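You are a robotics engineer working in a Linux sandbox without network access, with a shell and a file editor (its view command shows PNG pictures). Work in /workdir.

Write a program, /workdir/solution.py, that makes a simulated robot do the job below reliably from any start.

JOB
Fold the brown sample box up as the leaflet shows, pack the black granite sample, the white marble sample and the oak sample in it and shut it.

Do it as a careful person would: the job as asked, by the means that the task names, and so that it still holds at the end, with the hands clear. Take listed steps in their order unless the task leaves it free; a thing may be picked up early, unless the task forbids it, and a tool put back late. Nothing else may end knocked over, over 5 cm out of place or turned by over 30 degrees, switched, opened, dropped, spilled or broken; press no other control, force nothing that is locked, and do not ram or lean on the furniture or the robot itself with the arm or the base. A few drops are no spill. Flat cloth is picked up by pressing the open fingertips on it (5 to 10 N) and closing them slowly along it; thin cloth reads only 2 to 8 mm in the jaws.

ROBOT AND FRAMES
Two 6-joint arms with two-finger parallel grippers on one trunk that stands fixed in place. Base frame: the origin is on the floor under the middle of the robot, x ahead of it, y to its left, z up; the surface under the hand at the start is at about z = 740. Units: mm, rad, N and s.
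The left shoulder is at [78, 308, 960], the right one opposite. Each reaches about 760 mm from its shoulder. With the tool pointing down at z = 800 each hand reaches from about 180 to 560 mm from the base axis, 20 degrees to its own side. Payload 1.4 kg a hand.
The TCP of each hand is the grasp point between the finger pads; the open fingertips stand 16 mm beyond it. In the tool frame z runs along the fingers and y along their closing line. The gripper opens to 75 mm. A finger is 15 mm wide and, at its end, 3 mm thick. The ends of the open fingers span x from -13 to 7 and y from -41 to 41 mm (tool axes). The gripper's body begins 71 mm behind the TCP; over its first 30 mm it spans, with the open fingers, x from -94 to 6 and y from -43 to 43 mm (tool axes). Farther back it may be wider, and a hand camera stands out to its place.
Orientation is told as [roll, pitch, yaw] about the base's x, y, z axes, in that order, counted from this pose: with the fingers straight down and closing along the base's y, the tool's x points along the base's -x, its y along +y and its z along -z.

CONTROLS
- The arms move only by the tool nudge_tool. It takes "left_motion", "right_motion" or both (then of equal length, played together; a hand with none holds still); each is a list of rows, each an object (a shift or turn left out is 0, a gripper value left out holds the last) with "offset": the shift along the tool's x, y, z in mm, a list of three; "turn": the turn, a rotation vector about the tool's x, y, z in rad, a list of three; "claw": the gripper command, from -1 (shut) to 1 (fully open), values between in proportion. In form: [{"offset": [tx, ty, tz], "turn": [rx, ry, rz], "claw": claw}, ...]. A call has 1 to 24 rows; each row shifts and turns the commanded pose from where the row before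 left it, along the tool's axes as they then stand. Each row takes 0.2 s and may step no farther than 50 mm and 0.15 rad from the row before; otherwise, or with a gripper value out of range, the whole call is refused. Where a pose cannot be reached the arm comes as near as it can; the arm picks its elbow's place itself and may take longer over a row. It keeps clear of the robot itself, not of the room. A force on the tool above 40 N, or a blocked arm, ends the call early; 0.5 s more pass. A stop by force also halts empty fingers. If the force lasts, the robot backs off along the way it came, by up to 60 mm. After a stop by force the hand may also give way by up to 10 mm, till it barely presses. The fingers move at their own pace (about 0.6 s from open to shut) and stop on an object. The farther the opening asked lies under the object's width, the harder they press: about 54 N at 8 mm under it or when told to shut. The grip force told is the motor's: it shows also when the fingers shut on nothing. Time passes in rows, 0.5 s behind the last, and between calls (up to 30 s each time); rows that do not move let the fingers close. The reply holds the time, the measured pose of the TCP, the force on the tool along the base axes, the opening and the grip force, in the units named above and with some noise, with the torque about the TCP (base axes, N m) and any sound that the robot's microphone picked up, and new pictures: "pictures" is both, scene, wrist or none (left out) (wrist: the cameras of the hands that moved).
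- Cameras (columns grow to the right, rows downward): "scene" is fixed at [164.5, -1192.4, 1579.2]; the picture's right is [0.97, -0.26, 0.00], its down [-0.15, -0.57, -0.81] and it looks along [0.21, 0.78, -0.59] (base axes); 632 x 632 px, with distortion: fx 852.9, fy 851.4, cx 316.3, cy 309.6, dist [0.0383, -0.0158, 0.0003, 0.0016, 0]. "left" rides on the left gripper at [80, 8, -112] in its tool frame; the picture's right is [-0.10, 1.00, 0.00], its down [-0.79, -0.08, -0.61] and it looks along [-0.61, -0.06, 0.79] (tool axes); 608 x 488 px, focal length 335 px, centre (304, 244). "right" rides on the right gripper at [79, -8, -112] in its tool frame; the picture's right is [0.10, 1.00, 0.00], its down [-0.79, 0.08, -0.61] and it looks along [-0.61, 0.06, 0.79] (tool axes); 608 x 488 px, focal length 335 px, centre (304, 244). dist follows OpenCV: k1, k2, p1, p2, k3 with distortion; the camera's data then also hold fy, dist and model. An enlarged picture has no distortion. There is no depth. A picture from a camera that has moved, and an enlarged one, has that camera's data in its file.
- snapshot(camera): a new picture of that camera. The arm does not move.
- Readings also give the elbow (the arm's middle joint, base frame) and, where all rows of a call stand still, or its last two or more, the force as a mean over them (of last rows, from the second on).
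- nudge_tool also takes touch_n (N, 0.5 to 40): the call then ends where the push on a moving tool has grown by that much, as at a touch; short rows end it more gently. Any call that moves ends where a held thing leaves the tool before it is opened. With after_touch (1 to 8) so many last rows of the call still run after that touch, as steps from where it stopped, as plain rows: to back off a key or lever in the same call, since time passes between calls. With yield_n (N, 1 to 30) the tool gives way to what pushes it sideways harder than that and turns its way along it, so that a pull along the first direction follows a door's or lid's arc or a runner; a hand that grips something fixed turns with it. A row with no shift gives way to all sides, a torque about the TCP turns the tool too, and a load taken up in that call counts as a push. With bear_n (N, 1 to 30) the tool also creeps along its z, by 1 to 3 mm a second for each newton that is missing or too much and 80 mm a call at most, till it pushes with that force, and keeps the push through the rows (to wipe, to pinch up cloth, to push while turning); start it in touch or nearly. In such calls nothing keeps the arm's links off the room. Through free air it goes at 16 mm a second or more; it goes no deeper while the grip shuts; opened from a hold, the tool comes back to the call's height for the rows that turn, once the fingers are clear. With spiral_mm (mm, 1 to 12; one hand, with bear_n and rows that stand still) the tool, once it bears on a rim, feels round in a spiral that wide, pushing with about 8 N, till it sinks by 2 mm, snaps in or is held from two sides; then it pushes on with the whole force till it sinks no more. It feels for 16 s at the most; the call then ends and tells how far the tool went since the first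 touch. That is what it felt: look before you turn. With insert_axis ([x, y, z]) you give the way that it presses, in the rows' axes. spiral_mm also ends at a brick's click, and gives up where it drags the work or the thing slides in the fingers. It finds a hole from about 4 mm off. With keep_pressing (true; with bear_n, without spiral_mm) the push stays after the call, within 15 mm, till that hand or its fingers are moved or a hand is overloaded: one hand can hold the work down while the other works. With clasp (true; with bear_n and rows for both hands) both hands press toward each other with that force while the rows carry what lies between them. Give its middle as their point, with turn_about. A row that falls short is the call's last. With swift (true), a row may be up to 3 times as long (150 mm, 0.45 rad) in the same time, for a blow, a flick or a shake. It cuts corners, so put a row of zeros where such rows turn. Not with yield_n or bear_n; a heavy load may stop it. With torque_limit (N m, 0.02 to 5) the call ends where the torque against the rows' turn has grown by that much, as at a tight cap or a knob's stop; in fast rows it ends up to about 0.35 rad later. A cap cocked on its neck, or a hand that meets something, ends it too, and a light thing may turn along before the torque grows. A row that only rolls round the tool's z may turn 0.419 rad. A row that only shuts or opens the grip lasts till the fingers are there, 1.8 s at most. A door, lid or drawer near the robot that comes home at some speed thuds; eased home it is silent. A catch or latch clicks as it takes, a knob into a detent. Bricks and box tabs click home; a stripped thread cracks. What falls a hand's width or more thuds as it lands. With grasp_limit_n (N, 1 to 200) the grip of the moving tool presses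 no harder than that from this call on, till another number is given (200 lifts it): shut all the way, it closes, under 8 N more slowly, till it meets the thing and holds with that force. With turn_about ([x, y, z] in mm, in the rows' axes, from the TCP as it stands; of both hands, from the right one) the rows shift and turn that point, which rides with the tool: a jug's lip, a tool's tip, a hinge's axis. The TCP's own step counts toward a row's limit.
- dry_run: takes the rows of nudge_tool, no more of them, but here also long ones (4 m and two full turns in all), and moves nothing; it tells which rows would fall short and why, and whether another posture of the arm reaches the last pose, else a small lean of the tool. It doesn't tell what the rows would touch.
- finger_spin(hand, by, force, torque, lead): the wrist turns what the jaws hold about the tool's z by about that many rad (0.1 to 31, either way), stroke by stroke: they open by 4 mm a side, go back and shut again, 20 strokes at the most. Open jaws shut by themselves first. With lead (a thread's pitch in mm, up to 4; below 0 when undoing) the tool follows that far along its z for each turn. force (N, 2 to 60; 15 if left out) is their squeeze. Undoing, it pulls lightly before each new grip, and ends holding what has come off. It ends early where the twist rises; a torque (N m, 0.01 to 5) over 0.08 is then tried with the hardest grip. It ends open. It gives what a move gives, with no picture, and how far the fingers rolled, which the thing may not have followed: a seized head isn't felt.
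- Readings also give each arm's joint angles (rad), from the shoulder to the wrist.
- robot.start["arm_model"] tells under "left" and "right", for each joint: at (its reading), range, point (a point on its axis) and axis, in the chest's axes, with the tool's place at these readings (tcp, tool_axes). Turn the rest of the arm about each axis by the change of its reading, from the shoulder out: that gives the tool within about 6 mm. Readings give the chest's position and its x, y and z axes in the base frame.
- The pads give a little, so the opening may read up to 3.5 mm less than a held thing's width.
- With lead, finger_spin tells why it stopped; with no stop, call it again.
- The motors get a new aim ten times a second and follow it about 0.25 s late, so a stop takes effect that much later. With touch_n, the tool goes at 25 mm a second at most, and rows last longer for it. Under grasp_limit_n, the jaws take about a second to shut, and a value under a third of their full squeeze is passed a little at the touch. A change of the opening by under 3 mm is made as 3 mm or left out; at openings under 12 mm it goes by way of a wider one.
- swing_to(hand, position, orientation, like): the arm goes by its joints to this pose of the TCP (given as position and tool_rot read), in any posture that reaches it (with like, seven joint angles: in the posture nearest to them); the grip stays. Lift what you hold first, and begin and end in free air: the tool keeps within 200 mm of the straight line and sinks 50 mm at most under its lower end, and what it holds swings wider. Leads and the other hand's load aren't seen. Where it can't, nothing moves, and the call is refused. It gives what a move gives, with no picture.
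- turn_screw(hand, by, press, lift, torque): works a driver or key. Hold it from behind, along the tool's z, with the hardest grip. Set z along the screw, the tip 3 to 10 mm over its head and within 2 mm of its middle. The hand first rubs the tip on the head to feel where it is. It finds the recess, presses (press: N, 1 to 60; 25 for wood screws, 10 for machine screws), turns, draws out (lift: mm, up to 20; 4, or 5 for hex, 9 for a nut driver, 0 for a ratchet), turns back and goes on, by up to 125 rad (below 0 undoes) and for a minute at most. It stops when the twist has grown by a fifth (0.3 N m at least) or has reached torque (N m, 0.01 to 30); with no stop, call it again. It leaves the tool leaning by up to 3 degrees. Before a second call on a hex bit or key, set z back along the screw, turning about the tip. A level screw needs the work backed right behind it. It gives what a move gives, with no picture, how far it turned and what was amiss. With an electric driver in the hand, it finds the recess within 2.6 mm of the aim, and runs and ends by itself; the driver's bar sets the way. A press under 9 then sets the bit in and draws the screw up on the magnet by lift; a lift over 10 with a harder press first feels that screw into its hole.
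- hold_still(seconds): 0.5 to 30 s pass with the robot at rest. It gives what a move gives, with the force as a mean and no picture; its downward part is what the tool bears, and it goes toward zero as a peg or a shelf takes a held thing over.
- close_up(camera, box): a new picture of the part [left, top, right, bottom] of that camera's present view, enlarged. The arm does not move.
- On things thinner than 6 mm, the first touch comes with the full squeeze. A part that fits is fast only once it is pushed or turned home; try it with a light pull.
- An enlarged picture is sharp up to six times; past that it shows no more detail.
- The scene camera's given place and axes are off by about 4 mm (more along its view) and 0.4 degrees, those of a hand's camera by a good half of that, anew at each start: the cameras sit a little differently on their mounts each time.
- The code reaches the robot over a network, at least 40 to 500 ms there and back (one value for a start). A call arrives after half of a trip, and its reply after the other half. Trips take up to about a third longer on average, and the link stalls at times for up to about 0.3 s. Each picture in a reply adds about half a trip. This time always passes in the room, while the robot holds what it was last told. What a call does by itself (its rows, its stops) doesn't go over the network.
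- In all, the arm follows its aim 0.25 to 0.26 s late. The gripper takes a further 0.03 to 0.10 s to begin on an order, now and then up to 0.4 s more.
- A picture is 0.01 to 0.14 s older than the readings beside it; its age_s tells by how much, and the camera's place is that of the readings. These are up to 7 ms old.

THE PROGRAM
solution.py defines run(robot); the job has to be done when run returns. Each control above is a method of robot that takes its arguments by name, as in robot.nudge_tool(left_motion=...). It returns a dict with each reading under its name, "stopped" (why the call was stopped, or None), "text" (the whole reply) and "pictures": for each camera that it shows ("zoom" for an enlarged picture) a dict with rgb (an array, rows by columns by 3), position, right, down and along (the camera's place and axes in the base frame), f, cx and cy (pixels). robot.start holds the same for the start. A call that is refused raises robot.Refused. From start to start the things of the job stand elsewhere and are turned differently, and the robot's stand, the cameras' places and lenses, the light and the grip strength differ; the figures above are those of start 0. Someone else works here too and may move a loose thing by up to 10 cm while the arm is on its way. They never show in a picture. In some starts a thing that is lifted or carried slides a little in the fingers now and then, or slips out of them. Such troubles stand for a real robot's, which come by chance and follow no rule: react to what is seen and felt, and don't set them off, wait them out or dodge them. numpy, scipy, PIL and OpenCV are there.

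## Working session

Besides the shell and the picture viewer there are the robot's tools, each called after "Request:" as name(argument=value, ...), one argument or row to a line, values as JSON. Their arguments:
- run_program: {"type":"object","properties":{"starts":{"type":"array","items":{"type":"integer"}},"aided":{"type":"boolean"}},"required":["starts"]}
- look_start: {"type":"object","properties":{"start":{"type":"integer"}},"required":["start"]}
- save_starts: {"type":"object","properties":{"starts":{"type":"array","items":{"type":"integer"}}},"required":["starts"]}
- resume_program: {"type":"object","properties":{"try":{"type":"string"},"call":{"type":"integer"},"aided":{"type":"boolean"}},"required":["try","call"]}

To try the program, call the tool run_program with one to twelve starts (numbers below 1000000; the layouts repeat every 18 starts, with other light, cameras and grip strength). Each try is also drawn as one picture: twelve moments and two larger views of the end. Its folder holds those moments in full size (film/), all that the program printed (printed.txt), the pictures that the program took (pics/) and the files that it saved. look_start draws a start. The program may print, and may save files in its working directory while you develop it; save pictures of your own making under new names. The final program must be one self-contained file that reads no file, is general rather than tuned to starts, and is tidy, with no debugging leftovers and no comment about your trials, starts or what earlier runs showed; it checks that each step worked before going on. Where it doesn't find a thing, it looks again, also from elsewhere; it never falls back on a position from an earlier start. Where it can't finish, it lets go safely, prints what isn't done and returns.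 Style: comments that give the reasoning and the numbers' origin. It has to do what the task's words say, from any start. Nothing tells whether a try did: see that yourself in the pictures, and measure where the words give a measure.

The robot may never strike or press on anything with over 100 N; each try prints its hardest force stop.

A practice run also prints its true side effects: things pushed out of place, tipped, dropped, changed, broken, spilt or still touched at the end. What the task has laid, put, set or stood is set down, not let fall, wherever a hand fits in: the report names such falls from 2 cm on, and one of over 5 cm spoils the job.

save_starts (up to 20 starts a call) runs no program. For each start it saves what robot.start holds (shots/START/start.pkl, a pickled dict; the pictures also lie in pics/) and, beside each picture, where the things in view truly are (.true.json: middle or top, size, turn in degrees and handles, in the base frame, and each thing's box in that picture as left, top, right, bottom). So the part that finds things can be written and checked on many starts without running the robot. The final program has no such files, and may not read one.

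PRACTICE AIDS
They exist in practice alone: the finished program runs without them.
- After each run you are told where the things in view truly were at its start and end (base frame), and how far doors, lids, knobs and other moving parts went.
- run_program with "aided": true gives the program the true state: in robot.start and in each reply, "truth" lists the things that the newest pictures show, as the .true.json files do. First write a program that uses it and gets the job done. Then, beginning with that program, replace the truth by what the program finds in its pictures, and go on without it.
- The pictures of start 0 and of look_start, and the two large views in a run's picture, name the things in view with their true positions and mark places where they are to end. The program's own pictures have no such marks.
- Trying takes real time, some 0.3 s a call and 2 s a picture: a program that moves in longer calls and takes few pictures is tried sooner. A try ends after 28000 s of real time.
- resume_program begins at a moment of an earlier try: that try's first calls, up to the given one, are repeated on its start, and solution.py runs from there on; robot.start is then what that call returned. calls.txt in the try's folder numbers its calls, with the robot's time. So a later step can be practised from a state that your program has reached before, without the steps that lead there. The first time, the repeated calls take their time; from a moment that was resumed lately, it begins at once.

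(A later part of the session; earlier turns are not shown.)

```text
truly, parts that move: brown sample box right side turns from 90 (shut) to 0 (open) degrees: 0 at the start, 0 to 136.9 on the way, 89.7 at the end; brown sample box right back ear turns from 90 (shut) to 0 (open) degrees: 0 at the start, -3.5 to 158.3 on the way, 89.4 at the end; brown sample box right front ear turns from 90 (shut) to 0 (open) degrees: -0 at the start, -3.3 to 157.7 on the way, 89.6 at the end; brown sample box back wall turns from 90 (shut) to 0 (open) degrees: -0 at the start, -1 to 90.5 on the way, 87.3 at the end; brown sample box front wall turns from 90 (shut) to 0 (open) degrees: -0 at the start, -0.1 to 90.6 on the way, 89.4 at the end; brown sample box wall top turns from 90 (shut) to 0 (open) degrees: -0 at the start, -0 to 89 on the way, 88 at the end; brown sample box right lid wing turns from 90 (shut) to 0 (open) degrees: 0 at the start, 0 to 148.6 on the way, 87.9 at the end; brown sample box inner wall turns from 90 (shut) to 0 (open) degrees: 0 at the start, -0.8 to 122.4 on the way, 91.1 at the end
The box is folded, packed and shut.

start 196: the program ran to its end; ended at 1221 s after 642 calls; force stops 0; side effects: none; picture: runs/087_start196/film.png
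truly, at the start (base frame, mm): brown sample box middle [401.0, -44.0, 741.0], turned -164.0 degrees; black granite sample middle [381.0, 309.0, 762.0], turned -100.0 degrees; brown sample box inside top [402.0, -46.0, 743.0], turned -164.0 degrees; white marble sample middle [464.0, 290.0, 762.0], turned -107.0 degrees; oak sample middle [547.0, 271.0, 762.0], turned -101.0 degrees; brown sample box right front ear middle [261.0, 27.0, 741.0], turned to -0.0 degrees (shut 90.0, open 0.0); brown sample box right side middle [291.0, -76.0, 741.0], turned to 0.0 degrees (shut 90.0, open 0.0); brown sample box front wall middle [373.0, 57.0, 741.0], turned to -0.0 degrees (shut 90.0, open 0.0); brown sample box wall top middle [365.0, 83.0, 741.0], turned to -0.0 degrees (shut 90.0, open 0.0); brown sample box inner wall middle [358.0, 108.0, 741.0], turned to 0.0 degrees (shut 90.0, open 0.0); brown sample box right back ear middle [320.0, -177.0, 741.0], turned to 0.0 degrees (shut 90.0, open 0.0); sample board middle [464.0, 290.0, 746.0], turned -103.0 degrees; brown sample box back wall middle [430.0, -146.0, 741.0], turned to -0.0 degrees (shut 90.0, open 0.0); brown sample box left front ear middle [483.0, 90.0, 741.0], turned to -0.0 degrees (shut 90.0, open 0.0); brown sample box left side middle [512.0, -13.0, 741.0], turned to 0.0 degrees (shut 90.0, open 0.0); brown sample box right lid wing middle [357.0, -274.0, 741.0], turned to 0.0 degrees (shut 90.0, open 0.0)
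truly, at the end (base frame, mm): sample board middle [464.0, 290.0, 746.0], turned -103.0 degrees; brown sample box wall top middle [357.0, 90.0, 789.0], turned to 88.5 degrees (shut 90.0, open 0.0); brown sample box front wall middle [357.0, 93.0, 765.0], turned to 89.4 degrees (shut 90.0, open 0.0); brown sample box inner wall middle [357.0, 86.0, 766.0], turned to 90.6 degrees (shut 90.0, open 0.0); brown sample box lid flap middle [357.0, 82.0, 768.0], turned to 86.4 degrees (shut 90.0, open 0.0); brown sample box right back ear middle [293.0, -68.0, 765.0], turned to 89.4 degrees (shut 90.0, open 0.0); brown sample box back wall middle [358.0, -71.0, 765.0], turned to 87.3 degrees (shut 90.0, open 0.0); brown sample box right side middle [266.0, 11.0, 765.0], turned to 89.4 degrees (shut 90.0, open 0.0); brown sample box right lid wing middle [270.0, 6.0, 770.0], turned to 87.7 degrees (shut 90.0, open 0.0); brown sample box lid middle [358.0, 5.0, 788.0], turned to 93.2 degrees (shut 90.0, open 0.0); blue plug middle [529.0, 668.0, 758.0], turned 175.0 degrees; brown sample box left side middle [449.0, 13.0, 765.0], turned to 89.3 degrees (shut 90.0, open 0.0); brown sample box left lid wing middle [445.0, 8.0, 770.0], turned to 87.8 degrees (shut 90.0, open 0.0)
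truly, parts that move: brown sample box right front ear turns from 90 (shut) to 0 (open) degrees: -0 at the start, -9.2 to 157.6 on the way, 89.6 at the end; brown sample box right side turns from 90 (shut) to 0 (open) degrees: 0 at the start, 0 to 138.9 on the way, 89.4 at the end; brown sample box front wall turns from 90 (shut) to 0 (open) degrees: -0 at the start, -0 to 90.8 on the way, 89.4 at the end; brown sample box wall top turns from 90 (shut) to 0 (open) degrees: -0 at the start, -0 to 89.3 on the way, 88.5 at the end; brown sample box inner wall turns from 90 (shut) to 0 (open) degrees: 0 at the start, -0.8 to 122 on the way, 90.6 at the end; brown sample box right back ear turns from 90 (shut) to 0 (open) degrees: 0 at the start, -9.1 to 162.8 on the way, 89.4 at the end; brown sample box back wall turns from 90 (shut) to 0 (open) degrees: -0 at the start, -0.5 to 90.5 on the way, 87.3 at the end; brown sample box left front ear turns from 90 (shut) to 0 (open) degrees: -0 at the start, -9 to 153.9 on the way, 89.6 at the end
The box is folded, packed and shut.

start 198: the program ran to its end; ended at 1740 s after 777 calls; force stops 0; side effects: none; picture: runs/087_start198/film.png
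truly, at the start (base frame, mm): brown sample box middle [433.0, -248.0, 741.0], turned 149.0 degrees; black granite sample middle [403.0, 73.0, 762.0], turned -69.0 degrees; brown sample box inside top [432.0, -249.0, 743.0], turned 149.0 degrees; white marble sample middle [484.0, 100.0, 762.0], turned -76.0 degrees; oak sample middle [564.0, 126.0, 762.0], turned -70.0 degrees; brown sample box right side middle [334.0, -189.0, 741.0], turned to 0.0 degrees (shut 90.0, open 0.0); brown sample box right back ear middle [281.0, -279.0, 741.0], turned to 0.0 degrees (shut 90.0, open 0.0); sample board middle [484.0, 100.0, 746.0], turned -72.0 degrees; brown sample box back wall middle [379.0, -338.0, 741.0], turned to -0.0 degrees (shut 90.0, open 0.0); brown sample box right front ear middle [389.0, -97.0, 741.0], turned to -0.0 degrees (shut 90.0, open 0.0); brown sample box right lid wing middle [236.0, -373.0, 741.0], turned to 0.0 degrees (shut 90.0, open 0.0); brown sample box front wall middle [487.0, -157.0, 741.0], turned to -0.0 degrees (shut 90.0, open 0.0); brown sample box lid middle [328.0, -424.0, 741.0], turned to -0.0 degrees (shut 90.0, open 0.0); brown sample box wall top middle [501.0, -134.0, 741.0], turned to -0.0 degrees (shut 90.0, open 0.0); brown sample box left side middle [532.0, -307.0, 741.0], turned to 0.0 degrees (shut 90.0, open 0.0); brown sample box inner wall middle [514.0, -111.0, 741.0], turned to -0.0 degrees (shut 90.0, open 0.0)
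truly, at the end (base frame, mm): brown sample box middle [363.0, -75.0, 741.0], turned 179.0 degrees; brown sample box inside top [363.0, -76.0, 743.0], turned 179.0 degrees; brown sample box back wall middle [362.0, -157.0, 765.0], turned to 87.4 degrees (shut 90.0, open 0.0); brown sample box right lid wing middle [276.0, -78.0, 768.0], turned to 88.0 degrees (shut 90.0, open 0.0); brown sample box lid middle [363.0, -82.0, 786.0], turned to 94.1 degrees (shut 90.0, open 0.0); brown sample box right side middle [272.0, -73.0, 765.0], turned to 89.5 degrees (shut 90.0, open 0.0); brown sample box left side middle [455.0, -76.0, 765.0], turned to 89.5 degrees (shut 90.0, open 0.0); sample board middle [484.0, 100.0, 746.0], turned -72.0 degrees; brown sample box wall top middle [364.0, 4.0, 789.0], turned to 88.1 degrees (shut 90.0, open 0.0); brown sample box front wall middle [364.0, 7.0, 765.0], turned to 89.4 degrees (shut 90.0, open 0.0); brown sample box lid flap middle [364.0, -4.0, 765.0], turned to 85.5 degrees (shut 90.0, open 0.0); brown sample box inner wall middle [364.0, 0.0, 766.0], turned to 91.0 degrees (shut 90.0, open 0.0)
truly, parts that move: brown sample box right side turns from 90 (shut) to 0 (open) degrees: 0 at the start, 0 to 138.7 on the way, 89.5 at the end; brown sample box right back ear turns from 90 (shut) to 0 (open) degrees: 0 at the start, -8.7 to 161.8 on the way, 89.4 at the end; brown sample box back wall turns from 90 (shut) to 0 (open) degrees: -0 at the start, -0.5 to 90.5 on the way, 87.4 at the end; brown sample box right front ear turns from 90 (shut) to 0 (open) degrees: -0 at the start, -8.7 to 160.3 on the way, 89.6 at the end; brown sample box right lid wing turns from 90 (shut) to 0 (open) degrees: 0 at the start, 0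 to 147.6 on the way, 88 at the end; brown sample box front wall turns from 90 (shut) to 0 (open) degrees: -0 at the start, -0.1 to 90.6 on the way, 89.4 at the end; brown sample box lid turns from 90 (shut) to 0 (open) degrees: -0 at the start, -0.3 to 94.1 on the way, 94.1 at the end; brown sample box wall top turns from 90 (shut) to 0 (open) degrees: -0 at the start, -0 to 89 on the way, 88.1 at the end
front wall: the inner wall doesn't turn down
front wall: the inner wall rests on an ear
The box is folded, packed and shut.

start 204: the program ran to its end; ended at 1402 s after 746 calls; force stops 0; side effects: none; picture: runs/087_start204/film.png
truly, at the start (base frame, mm): brown sample box middle [440.0, -180.0, 741.0], turned 147.0 degrees; black granite sample middle [470.0, 187.0, 762.0], turned 142.0 degrees; brown sample box inside top [439.0, -181.0, 743.0], turned 147.0 degrees; white marble sample middle [415.0, 123.0, 762.0], turned 135.0 degrees; oak sample middle [360.0, 58.0, 762.0], turned 141.0 degrees; sample board middle [415.0, 123.0, 746.0], turned 139.0 degrees; brown sample box right side middle [344.0, -117.0, 741.0], turned to 0.0 degrees (shut 90.0, open 0.0); brown sample box right back ear middle [287.0, -205.0, 741.0], turned to 0.0 degrees (shut 90.0, open 0.0); brown sample box back wall middle [382.0, -268.0, 741.0], turned to -0.0 degrees (shut 90.0, open 0.0); brown sample box right front ear middle [402.0, -27.0, 741.0], turned to -0.0 degrees (shut 90.0, open 0.0); brown sample box right lid wing middle [238.0, -297.0, 741.0], turned to 0.0 degrees (shut 90.0, open 0.0); brown sample box front wall middle [498.0, -92.0, 741.0], turned to -0.0 degrees (shut 90.0, open 0.0); brown sample box lid middle [328.0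, -352.0, 741.0], turned to -0.0 degrees (shut 90.0, open 0.0); brown sample box wall top middle [512.0, -69.0, 741.0], turned to -0.0 degrees (shut 90.0, open 0.0); brown sample box inner wall middle [527.0, -47.0, 741.0], turned to 0.0 degrees (shut 90.0, open 0.0); brown sample box left side middle [536.0, -243.0, 741.0], turned to 0.0 degrees (shut 90.0, open 0.0)
truly, at the end (base frame, mm): brown sample box middle [371.0, -85.0, 741.0], turned 178.0 degrees; brown sample box back wall middle [369.0, -168.0, 765.0], turned to 87.3 degrees (shut 90.0, open 0.0); brown sample box right lid wing middle [284.0, -87.0, 769.0], turned to 87.9 degrees (shut 90.0, open 0.0); brown sample box lid middle [371.0, -92.0, 787.0], turned to 93.5 degrees (shut 90.0, open 0.0); brown sample box right side middle [280.0, -82.0, 765.0], turned to 89.3 degrees (shut 90.0, open 0.0); sample board middle [414.0, 128.0, 746.0], turned 138.0 degrees; green plug middle [605.0, 433.0, 758.0], turned -180.0 degrees; brown sample box left lid wing middle [459.0, -92.0, 769.0], turned to 88.2 degrees (shut 90.0, open 0.0); brown sample box left side middle [463.0, -88.0, 765.0], turned to 89.3 degrees (shut 90.0, open 0.0); brown sample box lid flap middle [373.0, -15.0, 767.0], turned to 86.2 degrees (shut 90.0, open 0.0); brown sample box wall top middle [374.0, -7.0, 789.0], turned to 84.3 degrees (shut 90.0, open 0.0); brown sample box inner wall middle [374.0, -10.0, 766.0], turned to 94.8 degrees (shut 90.0, open 0.0); blue plug middle [647.0, 468.0, 758.0], turned 172.0 degrees; brown sample box front wall middle [374.0, -3.0, 765.0], turned to 89.4 degrees (shut 90.0, open 0.0)
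truly, parts that move: brown sample box right side turns from 90 (shut) to 0 (open) degrees: 0 at the start, 0 to 139.2 on the way, 89.3 at the end; brown sample box right back ear turns from 90 (shut) to 0 (open) degrees: 0 at the start, -9.7 to 158.6 on the way, 89.4 at the end; brown sample box back wall turns from 90 (shut) to 0 (open) degrees: -0 at the start, -0.7 to 90.5 on the way, 87.3 at the end; brown sample box right front ear turns from 90 (shut) to 0 (open) degrees: -0 at the start, -9.8 to 155.3 on the way, 89.6 at the end; brown sample box right lid wing turns from 90 (shut) to 0 (open) degrees: 0 at the start, 0 to 148 on the way, 87.9 at the end; brown sample box front wall turns from 90 (shut) to 0 (open) degrees: -0 at the start, -0.1 to 90.6 on the way, 89.4 at the end; brown sample box lid turns from 90 (shut) to 0 (open) degrees: -0 at the start, -0.3 to 93.5 on the way, 93.5 at the end; brown sample box wall top turns from 90 (shut) to 0 (open) degrees: -0 at the start, -0 to 84.5 on the way, 84.3 at the end
The box is folded, packed and shut.

start 205: the program ran to its end; ended at 2267 s after 977 calls; force stops 0; side effects: none; picture: runs/087_start205/film.png
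truly, at the start (base frame, mm): brown sample box middle [280.0, -180.0, 741.0], turned 137.0 degrees; black granite sample middle [450.0, 18.0, 762.0], turned 61.0 degrees; brown sample box inside top [279.0, -181.0, 743.0], turned 137.0 degrees; white marble sample middle [378.0, 63.0, 762.0], turned 54.0 degrees; oak sample middle [305.0, 108.0, 762.0], turned 60.0 degrees; sample board middle [378.0, 63.0, 746.0], turned 58.0 degrees; brown sample box left side middle [365.0, -258.0, 741.0], turned to -0.0 degrees (shut 90.0, open 0.0); brown sample box left front ear middle [438.0, -179.0, 741.0], turned to -0.0 degrees (shut 90.0, open 0.0); brown sample box front wall middle [352.0, -103.0, 741.0], turned to -0.0 degrees (shut 90.0, open 0.0); brown sample box wall top middle [370.0, -83.0, 741.0], turned to -0.0 degrees (shut 90.0, open 0.0); brown sample box right front ear middle [268.0, -23.0, 741.0], turned to -0.0 degrees (shut 90.0, open 0.0); brown sample box inner wall middle [388.0, -63.0, 741.0], turned to -0.0 degrees (shut 90.0, open 0.0); brown sample box left back ear middle [294.0, -335.0, 741.0], turned to 0.0 degrees (shut 90.0, open 0.0); brown sample box back wall middle [209.0, -258.0, 741.0], turned to -0.0 degrees (shut 90.0, open 0.0); brown sample box right side middle [195.0, -102.0, 741.0], turned to 0.0 degrees (shut 90.0, open 0.0); brown sample box right back ear middle [125.0, -179.0, 741.0], turned to 0.0 degrees (shut 90.0, open 0.0)
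truly, at the end (base frame, mm): brown sample box middle [290.0, -105.0, 741.0], turned -172.0 degrees; brown sample box inside top [290.0, -107.0, 743.0], turned -172.0 degrees; brown sample box back wall middle [301.0, -187.0, 765.0], turned to 87.3 degrees (shut 90.0, open 0.0); green plug middle [485.0, 406.0, 758.0], turned 177.0 degrees; brown sample box lid middle [291.0, -113.0, 788.0], turned to 93.1 degrees (shut 90.0, open 0.0); brown sample box right lid wing middle [203.0, -122.0, 770.0], turned to 88.1 degrees (shut 90.0, open 0.0); blue plug middle [528.0, 439.0, 758.0], turned 169.0 degrees; brown sample box right side middle [199.0, -118.0, 765.0], turned to 89.3 degrees (shut 90.0, open 0.0); brown sample box left lid wing middle [377.0, -97.0, 770.0], turned to 87.7 degrees (shut 90.0, open 0.0); brown sample box left side middle [380.0, -93.0, 765.0], turned to 89.3 degrees (shut 90.0, open 0.0); brown sample box wall top middle [279.0, -28.0, 789.0], turned to 90.1 degrees (shut 90.0, open 0.0); brown sample box lid flap middle [280.0, -36.0, 768.0], turned to 86.5 degrees (shut 90.0, open 0.0); brown sample box inner wall middle [279.0, -31.0, 765.0], turned to 89.1 degrees (shut 90.0, open 0.0); sample board middle [378.0, 64.0, 746.0], turned 59.0 degrees; brown sample box front wall middle [278.0, -24.0, 765.0], turned to 89.4 degrees (shut 90.0, open 0.0); box leaflet middle [667.0, -183.0, 873.0], turned -111.0 degrees
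truly, parts that move: brown sample box left side turns from 90 (shut) to 0 (open) degrees: -0 at the start, -0 to 139.2 on the way, 89.3 at the end; brown sample box left front ear turns from 90 (shut) to 0 (open) degrees: -0 at the start, -9.7 to 155.1 on the way, 89.6 at the end; brown sample box front wall turns from 90 (shut) to 0 (open) degrees: -0 at the start, -0.1 to 92.3 on the way, 89.4 at the end; brown sample box wall top turns from 90 (shut) to 0 (open) degrees: -0 at the start, -0 to 97.4 on the way, 90.1 at the end; brown sample box right front ear turns from 90 (shut) to 0 (open) degrees: -0 at the start, -0.8 to 159.6 on the way, 89.6 at the end; brown sample box inner wall turns from 90 (shut) to 0 (open) degrees: -0 at the start, -0.1 to 109.5 on the way, 89.1 at the end; brown sample box left back ear turns from 90 (shut) to 0 (open) degrees: 0 at the start, -9.7 to 161.2 on the way, 89.4 at the end; brown sample box back wall turns from 90 (shut) to 0 (open) degrees: -0 at the start, -1.1 to 90.6 on the way, 87.3 at the end
front wall: the inner wall doesn't turn down
front wall: the inner wall doesn't turn down
The box is folded, packed and shut.

start 206: the program ran to its end; ended at 1454 s after 750 calls; force stops 0; side effects: none; picture: runs/087_start206/film.png
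truly, at the start (base frame, mm): brown sample box middle [303.0, -208.0, 741.0], turned 146.0 degrees; black granite sample middle [267.0, 84.0, 762.0], turned -86.0 degrees; brown sample box inside top [302.0, -209.0, 743.0], turned 146.0 degrees; white marble sample middle [352.0, 86.0, 762.0], turned -93.0 degrees; oak sample middle [437.0, 88.0, 762.0], turned -87.0 degrees; brown sample box left side middle [399.0, -272.0, 741.0], turned to 0.0 degrees (shut 90.0, open 0.0); brown sample box left back ear middle [340.0, -359.0, 741.0], turned to 0.0 degrees (shut 90.0, open 0.0); brown sample box back wall middle [245.0, -295.0, 741.0], turned to -0.0 degrees (shut 90.0, open 0.0); brown sample box left front ear middle [459.0, -183.0, 741.0], turned to -0.0 degrees (shut 90.0, open 0.0); brown sample box front wall middle [362.0, -120.0, 741.0], turned to -0.0 degrees (shut 90.0, open 0.0); box leaflet middle [593.0, -263.0, 873.0], turned -107.0 degrees; brown sample box wall top middle [377.0, -98.0, 741.0], turned to -0.0 degrees (shut 90.0, open 0.0); brown sample box left lid wing middle [275.0, -439.0, 741.0], turned to 0.0 degrees (shut 90.0, open 0.0); green plug middle [460.0, 429.0, 758.0], turned 178.0 degrees; brown sample box lid middle [189.0, -378.0, 741.0], turned to 0.0 degrees (shut 90.0, open 0.0); brown sample box right side middle [208.0, -144.0, 741.0], turned to 0.0 degrees (shut 90.0, open 0.0)
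truly, at the end (base frame, mm): brown sample box inside top [320.0, -74.0, 743.0], turned -178.0 degrees; green plug middle [460.0, 429.0, 758.0], turned 178.0 degrees; brown sample box back wall middle [322.0, -155.0, 765.0], turned to 87.4 degrees (shut 90.0, open 0.0); blue plug middle [503.0, 462.0, 758.0], turned 170.0 degrees; brown sample box lid middle [320.0, -80.0, 787.0], turned to 93.9 degrees (shut 90.0, open 0.0); brown sample box right lid wing middle [232.0, -80.0, 769.0], turned to 88.2 degrees (shut 90.0, open 0.0); brown sample box right side middle [228.0, -75.0, 765.0], turned to 89.4 degrees (shut 90.0, open 0.0); sample board middle [352.0, 86.0, 746.0], turned -89.0 degrees; box leaflet middle [593.0, -263.0, 873.0], turned -107.0 degrees; brown sample box left lid wing middle [407.0, -75.0, 769.0], turned to 87.9 degrees (shut 90.0, open 0.0); brown sample box left side middle [411.0, -70.0, 765.0], turned to 89.4 degrees (shut 90.0, open 0.0); brown sample box wall top middle [317.0, 6.0, 789.0], turned to 86.4 degrees (shut 90.0, open 0.0); brown sample box front wall middle [317.0, 9.0, 765.0], turned to 89.4 degrees (shut 90.0, open 0.0); brown sample box inner wall middle [317.0, 2.0, 766.0], turned to 92.7 degrees (shut 90.0, open 0.0); brown sample box lid flap middle [318.0, -3.0, 766.0], turned to 85.7 degrees (shut 90.0, open 0.0); green lead middle [651.0, 412.0, 755.0]
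truly, parts that move: brown sample box left side turns from 90 (shut) to 0 (open) degrees: 0 at the start, 0 to 142.6 on the way, 89.4 at the end; brown sample box left back ear turns from 90 (shut) to 0 (open) degrees: 0 at the start, -18.1 to 159.9 on the way, 89.4 at the end; brown sample box back wall turns from 90 (shut) to 0 (open) degrees: -0 at the start, -1.2 to 90.5 on the way, 87.4 at the end; brown sample box left front ear turns from 90 (shut) to 0 (open) degrees: -0 at the start, -18.1 to 157.8 on the way, 89.6 at the end; brown sample box front wall turns from 90 (shut) to 0 (open) degrees: -0 at the start, -0.1 to 91.2 on the way, 89.4 at the end; brown sample box wall top turns from 90 (shut) to 0 (open) degrees: -0 at the start, -0 to 90.4 on the way, 86.4 at the end; brown sample box left lid wing turns from 90 (shut) to 0 (open) degrees: 0 at the start, -0.3 to 147.8 on the way, 87.9 at the end; brown sample box lid turns from 90 (shut) to 0 (open) degrees: 0 at the start, -0.3 to 93.9 on the way, 93.9 at the end
near wing: the move was cut short
The box is folded, packed and shut.

start 208: the program ran to its end; ended at 1746 s after 849 calls; force stops 0; side effects: none; picture: runs/087_start208/film.png
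truly, at the start (base frame, mm): brown sample box middle [383.0, -154.0, 741.0], turned 176.0 degrees; black granite sample middle [446.0, 183.0, 762.0], turned 121.0 degrees; brown sample box inside top [383.0, -156.0, 743.0], turned 176.0 degrees; white marble sample middle [371.0, 142.0, 762.0], turned 114.0 degrees; oak sample middle [296.0, 102.0, 762.0], turned 120.0 degrees; sample board middle [371.0, 142.0, 746.0], turned 118.0 degrees; brown sample box right side middle [268.0, -146.0, 741.0], turned to 0.0 degrees (shut 90.0, open 0.0); brown sample box right front ear middle [276.0, -39.0, 741.0], turned to -0.0 degrees (shut 90.0, open 0.0); brown sample box front wall middle [391.0, -49.0, 741.0], turned to -0.0 degrees (shut 90.0, open 0.0); brown sample box wall top middle [393.0, -22.0, 741.0], turned to -0.0 degrees (shut 90.0, open 0.0); brown sample box inner wall middle [395.0, 4.0, 741.0], turned to 0.0 degrees (shut 90.0, open 0.0); brown sample box right back ear middle [261.0, -250.0, 741.0], turned to 0.0 degrees (shut 90.0, open 0.0); brown sample box back wall middle [376.0, -259.0, 741.0], turned to -0.0 degrees (shut 90.0, open 0.0); brown sample box left side middle [498.0, -163.0, 741.0], turned to 0.0 degrees (shut 90.0, open 0.0); brown sample box left front ear middle [506.0, -55.0, 741.0], turned to -0.0 degrees (shut 90.0, open 0.0); brown sample box left back ear middle [490.0, -267.0, 741.0], turned to 0.0 degrees (shut 90.0, open 0.0)
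truly, at the end (base frame, mm): brown sample box middle [379.0, -39.0, 741.0], turned -176.0 degrees; brown sample box right back ear middle [320.0, -123.0, 765.0], turned to 89.4 degrees (shut 90.0, open 0.0); brown sample box back wall middle [385.0, -122.0, 765.0], turned to 87.3 degrees (shut 90.0, open 0.0); sample board middle [371.0, 142.0, 746.0], turned 118.0 degrees; green plug middle [489.0, 559.0, 758.0], turned -176.0 degrees; brown sample box right lid wing middle [292.0, -50.0, 770.0], turned to 88.0 degrees (shut 90.0, open 0.0); brown sample box right side middle [287.0, -46.0, 765.0], turned to 89.3 degrees (shut 90.0, open 0.0); brown sample box lid middle [379.0, -46.0, 788.0], turned to 93.3 degrees (shut 90.0, open 0.0); blue plug middle [528.0, 597.0, 758.0], turned 176.0 degrees; brown sample box wall top middle [373.0, 39.0, 789.0], turned to 88.2 degrees (shut 90.0, open 0.0); brown sample box right front ear middle [310.0, 34.0, 765.0], turned to 89.6 degrees (shut 90.0, open 0.0); brown sample box front wall middle [372.0, 42.0, 765.0], turned to 89.4 degrees (shut 90.0, open 0.0); brown sample box inner wall middle [373.0, 35.0, 766.0], turned to 90.9 degrees (shut 90.0, open 0.0); brown sample box lid flap middle [373.0, 31.0, 768.0], turned to 86.3 degrees (shut 90.0, open 0.0); brown sample box left side middle [470.0, -32.0, 765.0], turned to 89.3 degrees (shut 90.0, open 0.0)
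truly, parts that move: brown sample box right side turns from 90 (shut) to 0 (open) degrees: 0 at the start, 0 to 137.2 on the way, 89.3 at the end; brown sample box right front ear turns from 90 (shut) to 0 (open) degrees: -0 at the start, -5.2 to 158 on the way, 89.6 at the end; brown sample box front wall turns from 90 (shut) to 0 (open) degrees: -0 at the start, -0 to 91.9 on the way, 89.4 at the end; brown sample box wall top turns from 90 (shut) to 0 (open) degrees: -0 at the start, -0 to 88.6 on the way, 88.2 at the end; brown sample box inner wall turns from 90 (shut) to 0 (open) degrees: 0 at the start, -1.3 to 122.5 on the way, 90.9 at the end; brown sample box right back ear turns from 90 (shut) to 0 (open) degrees: 0 at the start, -5.1 to 160.4 on the way, 89.4 at the end; brown sample box back wall turns from 90 (shut) to 0 (open) degrees: -0 at the start, -0.9 to 90.5 on the way, 87.3 at the end; brown sample box left side turns from 90 (shut) to 0 (open) degrees: 0 at the start, 0 to 136 on the way, 89.3 at the end
front wall: it is out of reach
black sample: it has slipped out of the jaws
The box is folded, packed and shut.

start 192: the program ran to its end; ended at 1109 s after 591 calls; force stops 0; side effects: none; picture: runs/087_start192/film.png
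truly, at the start (base frame, mm): brown sample box middle [350.0, -50.0, 741.0], turned 139.0 degrees; black granite sample middle [443.0, 251.0, 762.0], turned -131.0 degrees; brown sample box inside top [349.0, -51.0, 743.0], turned 139.0 degrees; white marble sample middle [504.0, 193.0, 762.0], turned -138.0 degrees; oak sample middle [566.0, 134.0, 762.0], turned -132.0 degrees; brown sample box right side middle [263.0, 26.0, 741.0], turned to 0.0 degrees (shut 90.0, open 0.0); brown sample box right back ear middle [195.0, -54.0, 741.0], turned to 0.0 degrees (shut 90.0, open 0.0); brown sample box back wall middle [282.0, -129.0, 741.0], turned to -0.0 degrees (shut 90.0, open 0.0); brown sample box right front ear middle [334.0, 107.0, 741.0], turned to -0.0 degrees (shut 90.0, open 0.0); brown sample box right lid wing middle [135.0, -139.0, 741.0], turned to 0.0 degrees (shut 90.0, open 0.0); brown sample box front wall middle [419.0, 30.0, 741.0], turned to -0.0 degrees (shut 90.0, open 0.0); brown sample box lid middle [216.0, -205.0, 741.0], turned to -0.0 degrees (shut 90.0, open 0.0); brown sample box left side middle [438.0, -125.0, 741.0], turned to 0.0 degrees (shut 90.0, open 0.0); brown sample box left back ear middle [369.0, -204.0, 741.0], turned to 0.0 degrees (shut 90.0, open 0.0); brown sample box wall top middle [437.0, 50.0, 741.0], turned to -0.0 degrees (shut 90.0, open 0.0); brown sample box inner wall middle [454.0, 70.0, 741.0], turned to 0.0 degrees (shut 90.0, open 0.0)
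truly, at the end (base frame, mm): brown sample box middle [341.0, -9.0, 741.0], turned -178.0 degrees; brown sample box inside top [341.0, -11.0, 743.0], turned -178.0 degrees; green plug middle [520.0, 526.0, 758.0], turned 176.0 degrees; brown sample box right back ear middle [278.0, -90.0, 765.0], turned to 89.4 degrees (shut 90.0, open 0.0); brown sample box back wall middle [344.0, -92.0, 765.0], turned to 87.4 degrees (shut 90.0, open 0.0); brown sample box wall top middle [339.0, 69.0, 789.0], turned to 90.0 degrees (shut 90.0, open 0.0); sample board middle [504.0, 193.0, 746.0], turned -134.0 degrees; brown sample box front wall middle [338.0, 73.0, 765.0], turned to 89.4 degrees (shut 90.0, open 0.0); brown sample box lid flap middle [339.0, 61.0, 766.0], turned to 85.8 degrees (shut 90.0, open 0.0); blue plug middle [563.0, 558.0, 758.0], turned 168.0 degrees; brown sample box lid middle [341.0, -16.0, 787.0], turned to 93.8 degrees (shut 90.0, open 0.0); brown sample box right lid wing middle [254.0, -17.0, 769.0], turned to 88.0 degrees (shut 90.0, open 0.0); brown sample box right side middle [249.0, -12.0, 765.0], turned to 89.4 degrees (shut 90.0, open 0.0); box leaflet middle [626.0, -190.0, 873.0], turned -96.0 degrees; brown sample box left lid wing middle [429.0, -11.0, 769.0], turned to 87.8 degrees (shut 90.0, open 0.0); brown sample box left side middle [433.0, -6.0, 765.0], turned to 89.4 degrees (shut 90.0, open 0.0)
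truly, parts that move: brown sample box right side turns from 90 (shut) to 0 (open) degrees: 0 at the start, 0 to 140.5 on the way, 89.4 at the end; brown sample box right back ear turns from 90 (shut) to 0 (open) degrees: 0 at the start, -12.5 to 162.7 on the way, 89.4 at the end; brown sample box back wall turns from 90 (shut) to 0 (open) degrees: -0 at the start, -0.7 to 90.5 on the way, 87.4 at the end; brown sample box right front ear turns from 90 (shut) to 0 (open) degrees: -0 at the start, -12.5 to 157.6 on the way, 89.6 at the end; brown sample box right lid wing turns from 90 (shut) to 0 (open) degrees: 0 at the start, 0 to 148.1 on the way, 88 at the end; brown sample box front wall turns from 90 (shut) to 0 (open) degrees: -0 at the start, -0.1 to 90.8 on the way, 89.4 at the end; brown sample box lid turns from 90 (shut) to 0 (open) degrees: -0 at the start, -0.3 to 93.8 on the way, 93.8 at the end; brown sample box left side turns from 90 (shut) to 0 (open) degrees: 0 at the start, 0 to 141.5 on the way, 89.4 at the end
The box is folded, packed and shut.

start 197: the program ran to its end; ended at 1404 s after 682 calls; force stops 0; side effects: none; picture: runs/087_start197/film.png
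truly, at the start (base frame, mm): brown sample box middle [481.0, -121.0, 741.0], turned -172.0 degrees; black granite sample middle [634.0, 201.0, 762.0], turned 70.0 degrees; brown sample box inside top [482.0, -123.0, 743.0], turned -172.0 degrees; white marble sample middle [555.0, 234.0, 762.0], turned 63.0 degrees; oak sample middle [477.0, 267.0, 762.0], turned 69.0 degrees; brown sample box right front ear middle [352.0, -31.0, 741.0], turned to -0.0 degrees (shut 90.0, open 0.0); brown sample box inner wall middle [459.0, 36.0, 741.0], turned to 0.0 degrees (shut 90.0, open 0.0); brown sample box right side middle [367.0, -138.0, 741.0], turned to 0.0 degrees (shut 90.0, open 0.0); sample board middle [555.0, 234.0, 746.0], turned 67.0 degrees; brown sample box wall top middle [463.0, 10.0, 741.0], turned to -0.0 degrees (shut 90.0, open 0.0); brown sample box front wall middle [466.0, -17.0, 741.0], turned to -0.0 degrees (shut 90.0, open 0.0); brown sample box right back ear middle [382.0, -241.0, 741.0], turned to 0.0 degrees (shut 90.0, open 0.0); brown sample box left front ear middle [580.0, 1.0, 741.0], turned to -0.0 degrees (shut 90.0, open 0.0); brown sample box back wall middle [496.0, -225.0, 741.0], turned to -0.0 degrees (shut 90.0, open 0.0); brown sample box right lid wing middle [407.0, -342.0, 741.0], turned to 0.0 degrees (shut 90.0, open 0.0); brown sample box left side middle [595.0, -105.0, 741.0], turned to 0.0 degrees (shut 90.0, open 0.0)
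truly, at the end (base frame, mm): brown sample box middle [375.0, 75.0, 741.0], turned -178.0 degrees; brown sample box inside top [375.0, 74.0, 743.0], turned -178.0 degrees; brown sample box wall top middle [373.0, 154.0, 789.0], turned to 90.3 degrees (shut 90.0, open 0.0); brown sample box front wall middle [373.0, 157.0, 765.0], turned to 89.4 degrees (shut 90.0, open 0.0); brown sample box inner wall middle [373.0, 150.0, 765.0], turned to 88.9 degrees (shut 90.0, open 0.0); brown sample box lid flap middle [373.0, 146.0, 765.0], turned to 85.4 degrees (shut 90.0, open 0.0); brown sample box right side middle [283.0, 73.0, 765.0], turned to 89.5 degrees (shut 90.0, open 0.0); brown sample box right lid wing middle [287.0, 68.0, 768.0], turned to 87.8 degrees (shut 90.0, open 0.0); brown sample box lid middle [375.0, 68.0, 786.0], turned to 94.2 degrees (shut 90.0, open 0.0); sample board middle [556.0, 234.0, 746.0], turned 67.0 degrees; brown sample box left side middle [467.0, 78.0, 765.0], turned to 89.5 degrees (shut 90.0, open 0.0); brown sample box left lid wing middle [463.0, 73.0, 768.0], turned to 87.7 degrees (shut 90.0, open 0.0); green plug middle [569.0, 579.0, 758.0], turned -175.0 degrees; brown sample box back wall middle [377.0, -7.0, 765.0], turned to 87.4 degrees (shut 90.0, open 0.0); blue plug middle [608.0, 617.0, 758.0], turned 177.0 degrees
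truly, parts that move: brown sample box right front ear turns from 90 (shut) to 0 (open) degrees: -0 at the start, -0.4 to 160.4 on the way, 89.6 at the end; brown sample box inner wall turns from 90 (shut) to 0 (open) degrees: 0 at the start, 0 to 108.9 on the way, 88.9 at the end; brown sample box right side turns from 90 (shut) to 0 (open) degrees: 0 at the start, 0 to 134.2 on the way, 89.5 at the end; brown sample box wall top turns from 90 (shut) to 0 (open) degrees: -0 at the start, -0 to 90.4 on the way, 90.3 at the end; brown sample box front wall turns from 90 (shut) to 0 (open) degrees: -0 at the start, -0.1 to 92.3 on the way, 89.4 at the end; brown sample box right back ear turns from 90 (shut) to 0 (open) degrees: 0 at the start, -0.4 to 161.1 on the way, 89.4 at the end; brown sample box left front ear turns from 90 (shut) to 0 (open) degrees: -0 at the start, -0.7 to 155.8 on the way, 89.6 at the end; brown sample box back wall turns from 90 (shut) to 0 (open) degrees: -0 at the start, -1.2 to 90.5 on the way, 87.4 at the end
front wall: the inner wall rests on an ear
The box is folded, packed and shut.

start 194: the program ran to its end; ended at 2145 s after 968 calls; force stops 3, the hardest at 40 N; side effects: none; picture: runs/087_start194/film.png
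truly, at the start (base frame, mm): brown sample box middle [505.0, -66.0, 741.0], turned 168.0 degrees; black granite sample middle [432.0, 176.0, 762.0], turned -80.0 degrees; brown sample box inside top [505.0, -68.0, 743.0], turned 168.0 degrees; white marble sample middle [516.0, 187.0, 762.0], turned -87.0 degrees; oak sample middle [601.0, 198.0, 762.0], turned -81.0 degrees; brown sample box right side middle [392.0, -42.0, 741.0], turned to 0.0 degrees (shut 90.0, open 0.0); brown sample box right back ear middle [371.0, -145.0, 741.0], turned to 0.0 degrees (shut 90.0, open 0.0); brown sample box right front ear middle [415.0, 63.0, 741.0], turned to -0.0 degrees (shut 90.0, open 0.0); brown sample box right lid wing middle [359.0, -248.0, 741.0], turned to 0.0 degrees (shut 90.0, open 0.0); brown sample box back wall middle [483.0, -169.0, 741.0], turned to -0.0 degrees (shut 90.0, open 0.0); sample board middle [516.0, 187.0, 746.0], turned -83.0 degrees; brown sample box front wall middle [527.0, 37.0, 741.0], turned to -0.0 degrees (shut 90.0, open 0.0); brown sample box inner wall middle [538.0, 89.0, 741.0], turned to 0.0 degrees (shut 90.0, open 0.0); brown sample box wall top middle [532.0, 63.0, 741.0], turned to -0.0 degrees (shut 90.0, open 0.0); brown sample box lid middle [463.0, -267.0, 741.0], turned to 0.0 degrees (shut 90.0, open 0.0); brown sample box lid flap middle [443.0, -360.0, 741.0], turned to 0.0 degrees (shut 90.0, open 0.0)
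truly, at the end (base frame, mm): brown sample box wall top middle [371.0, 107.0, 788.0], turned to 90.7 degrees (shut 90.0, open 0.0); brown sample box front wall middle [371.0, 110.0, 765.0], turned to 89.4 degrees (shut 90.0, open 0.0); brown sample box inner wall middle [372.0, 103.0, 765.0], turned to 88.5 degrees (shut 90.0, open 0.0); sample board middle [516.0, 187.0, 746.0], turned -83.0 degrees; brown sample box back wall middle [380.0, -54.0, 765.0], turned to 87.5 degrees (shut 90.0, open 0.0); brown sample box right side middle [284.0, 24.0, 765.0], turned to 89.6 degrees (shut 90.0, open 0.0); brown sample box right lid wing middle [288.0, 19.0, 767.0], turned to 88.2 degrees (shut 90.0, open 0.0); brown sample box lid middle [376.0, 21.0, 785.0], turned to 94.8 degrees (shut 90.0, open 0.0); brown sample box left side middle [467.0, 33.0, 765.0], turned to 89.6 degrees (shut 90.0, open 0.0)
truly, parts that move: brown sample box right side turns from 90 (shut) to 0 (open) degrees: 0 at the start, 0 to 137 on the way, 89.6 at the end; brown sample box right back ear turns from 90 (shut) to 0 (open) degrees: 0 at the start, -5.2 to 163.1 on the way, 89.5 at the end; brown sample box right front ear turns from 90 (shut) to 0 (open) degrees: -0 at the start, -5.2 to 159.4 on the way, 89.6 at the end; brown sample box right lid wing turns from 90 (shut) to 0 (open) degrees: 0 at the start, 0 to 148.9 on the way, 88.2 at the end; brown sample box back wall turns from 90 (shut) to 0 (open) degrees: -0 at the start, -1 to 90.6 on the way, 87.5 at the end; brown sample box front wall turns from 90 (shut) to 0 (open) degrees: -0 at the start, -0 to 92.4 on the way, 89.4 at the end; brown sample box inner wall turns from 90 (shut) to 0 (open) degrees: 0 at the start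, 0 to 109 on the way, 88.5 at the end; brown sample box wall top turns from 90 (shut) to 0 (open) degrees: -0 at the start, -0 to 90.8 on the way, 90.7 at the end
far side: the move was cut short
far side: the move was cut short
top: the move was cut short
The box is folded, packed and shut.
```

```bash
cd /workdir; cat dev/ends.py; python3 dev/ends.py '087_*'; ls runs/087_start194; grep -n -i "stop" runs/087_start194/calls.txt | head; head -5 runs/087_start194/calls.txt
```

```text
"""dev/ends.py 'glob': for each try, the picture after the last sample was set down (a.png) and the last picture (b.png)."""
import sys,glob,json,re,cv2,numpy as np
def sheet(ims,name,cols=4,w=456):
    ims=[cv2.resize(i,(w,w*488//608),interpolation=cv2.INTER_AREA) for i in ims]
    while len(ims)%cols: ims.append(ims[0]*0)
    cv2.imwrite(name,np.vstack([np.hstack(ims[i:i+cols]) for i in range(0,len(ims),cols)]))
a,b=[],[]
for d in sorted(glob.glob('/workdir/runs/'+sys.argv[1])):
    pics=sorted(glob.glob(d+'/pics/*.png'),key=lambda f:int(f.split('/')[-1].split('_')[0]))
    calls=[l.split()[3] for l in open(d+'/calls.txt') if l[0].isdigit()]
    last=len(calls)-1-calls[::-1].index('hold_still')
    after=calls[last:].count('snapshot')
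    for out,f in ((a,pics[-after-2]),(b,pics[-1])):
        im=cv2.imread(f); cv2.putText(im,d.split('start')[1],(10,40),0,1.2,(0,255,255),3); out.append(im)
sheet(a,'/workdir/dev/a.png'); sheet(b,'/workdir/dev/b.png')
calls.txt
film
film.png
pics
printed.txt
solution.py
1 1.0 s swing_to
2 1.4 s dry_run
3 5.3 s nudge_tool
4 5.8 s snapshot
5 6.4 s dry_run
```

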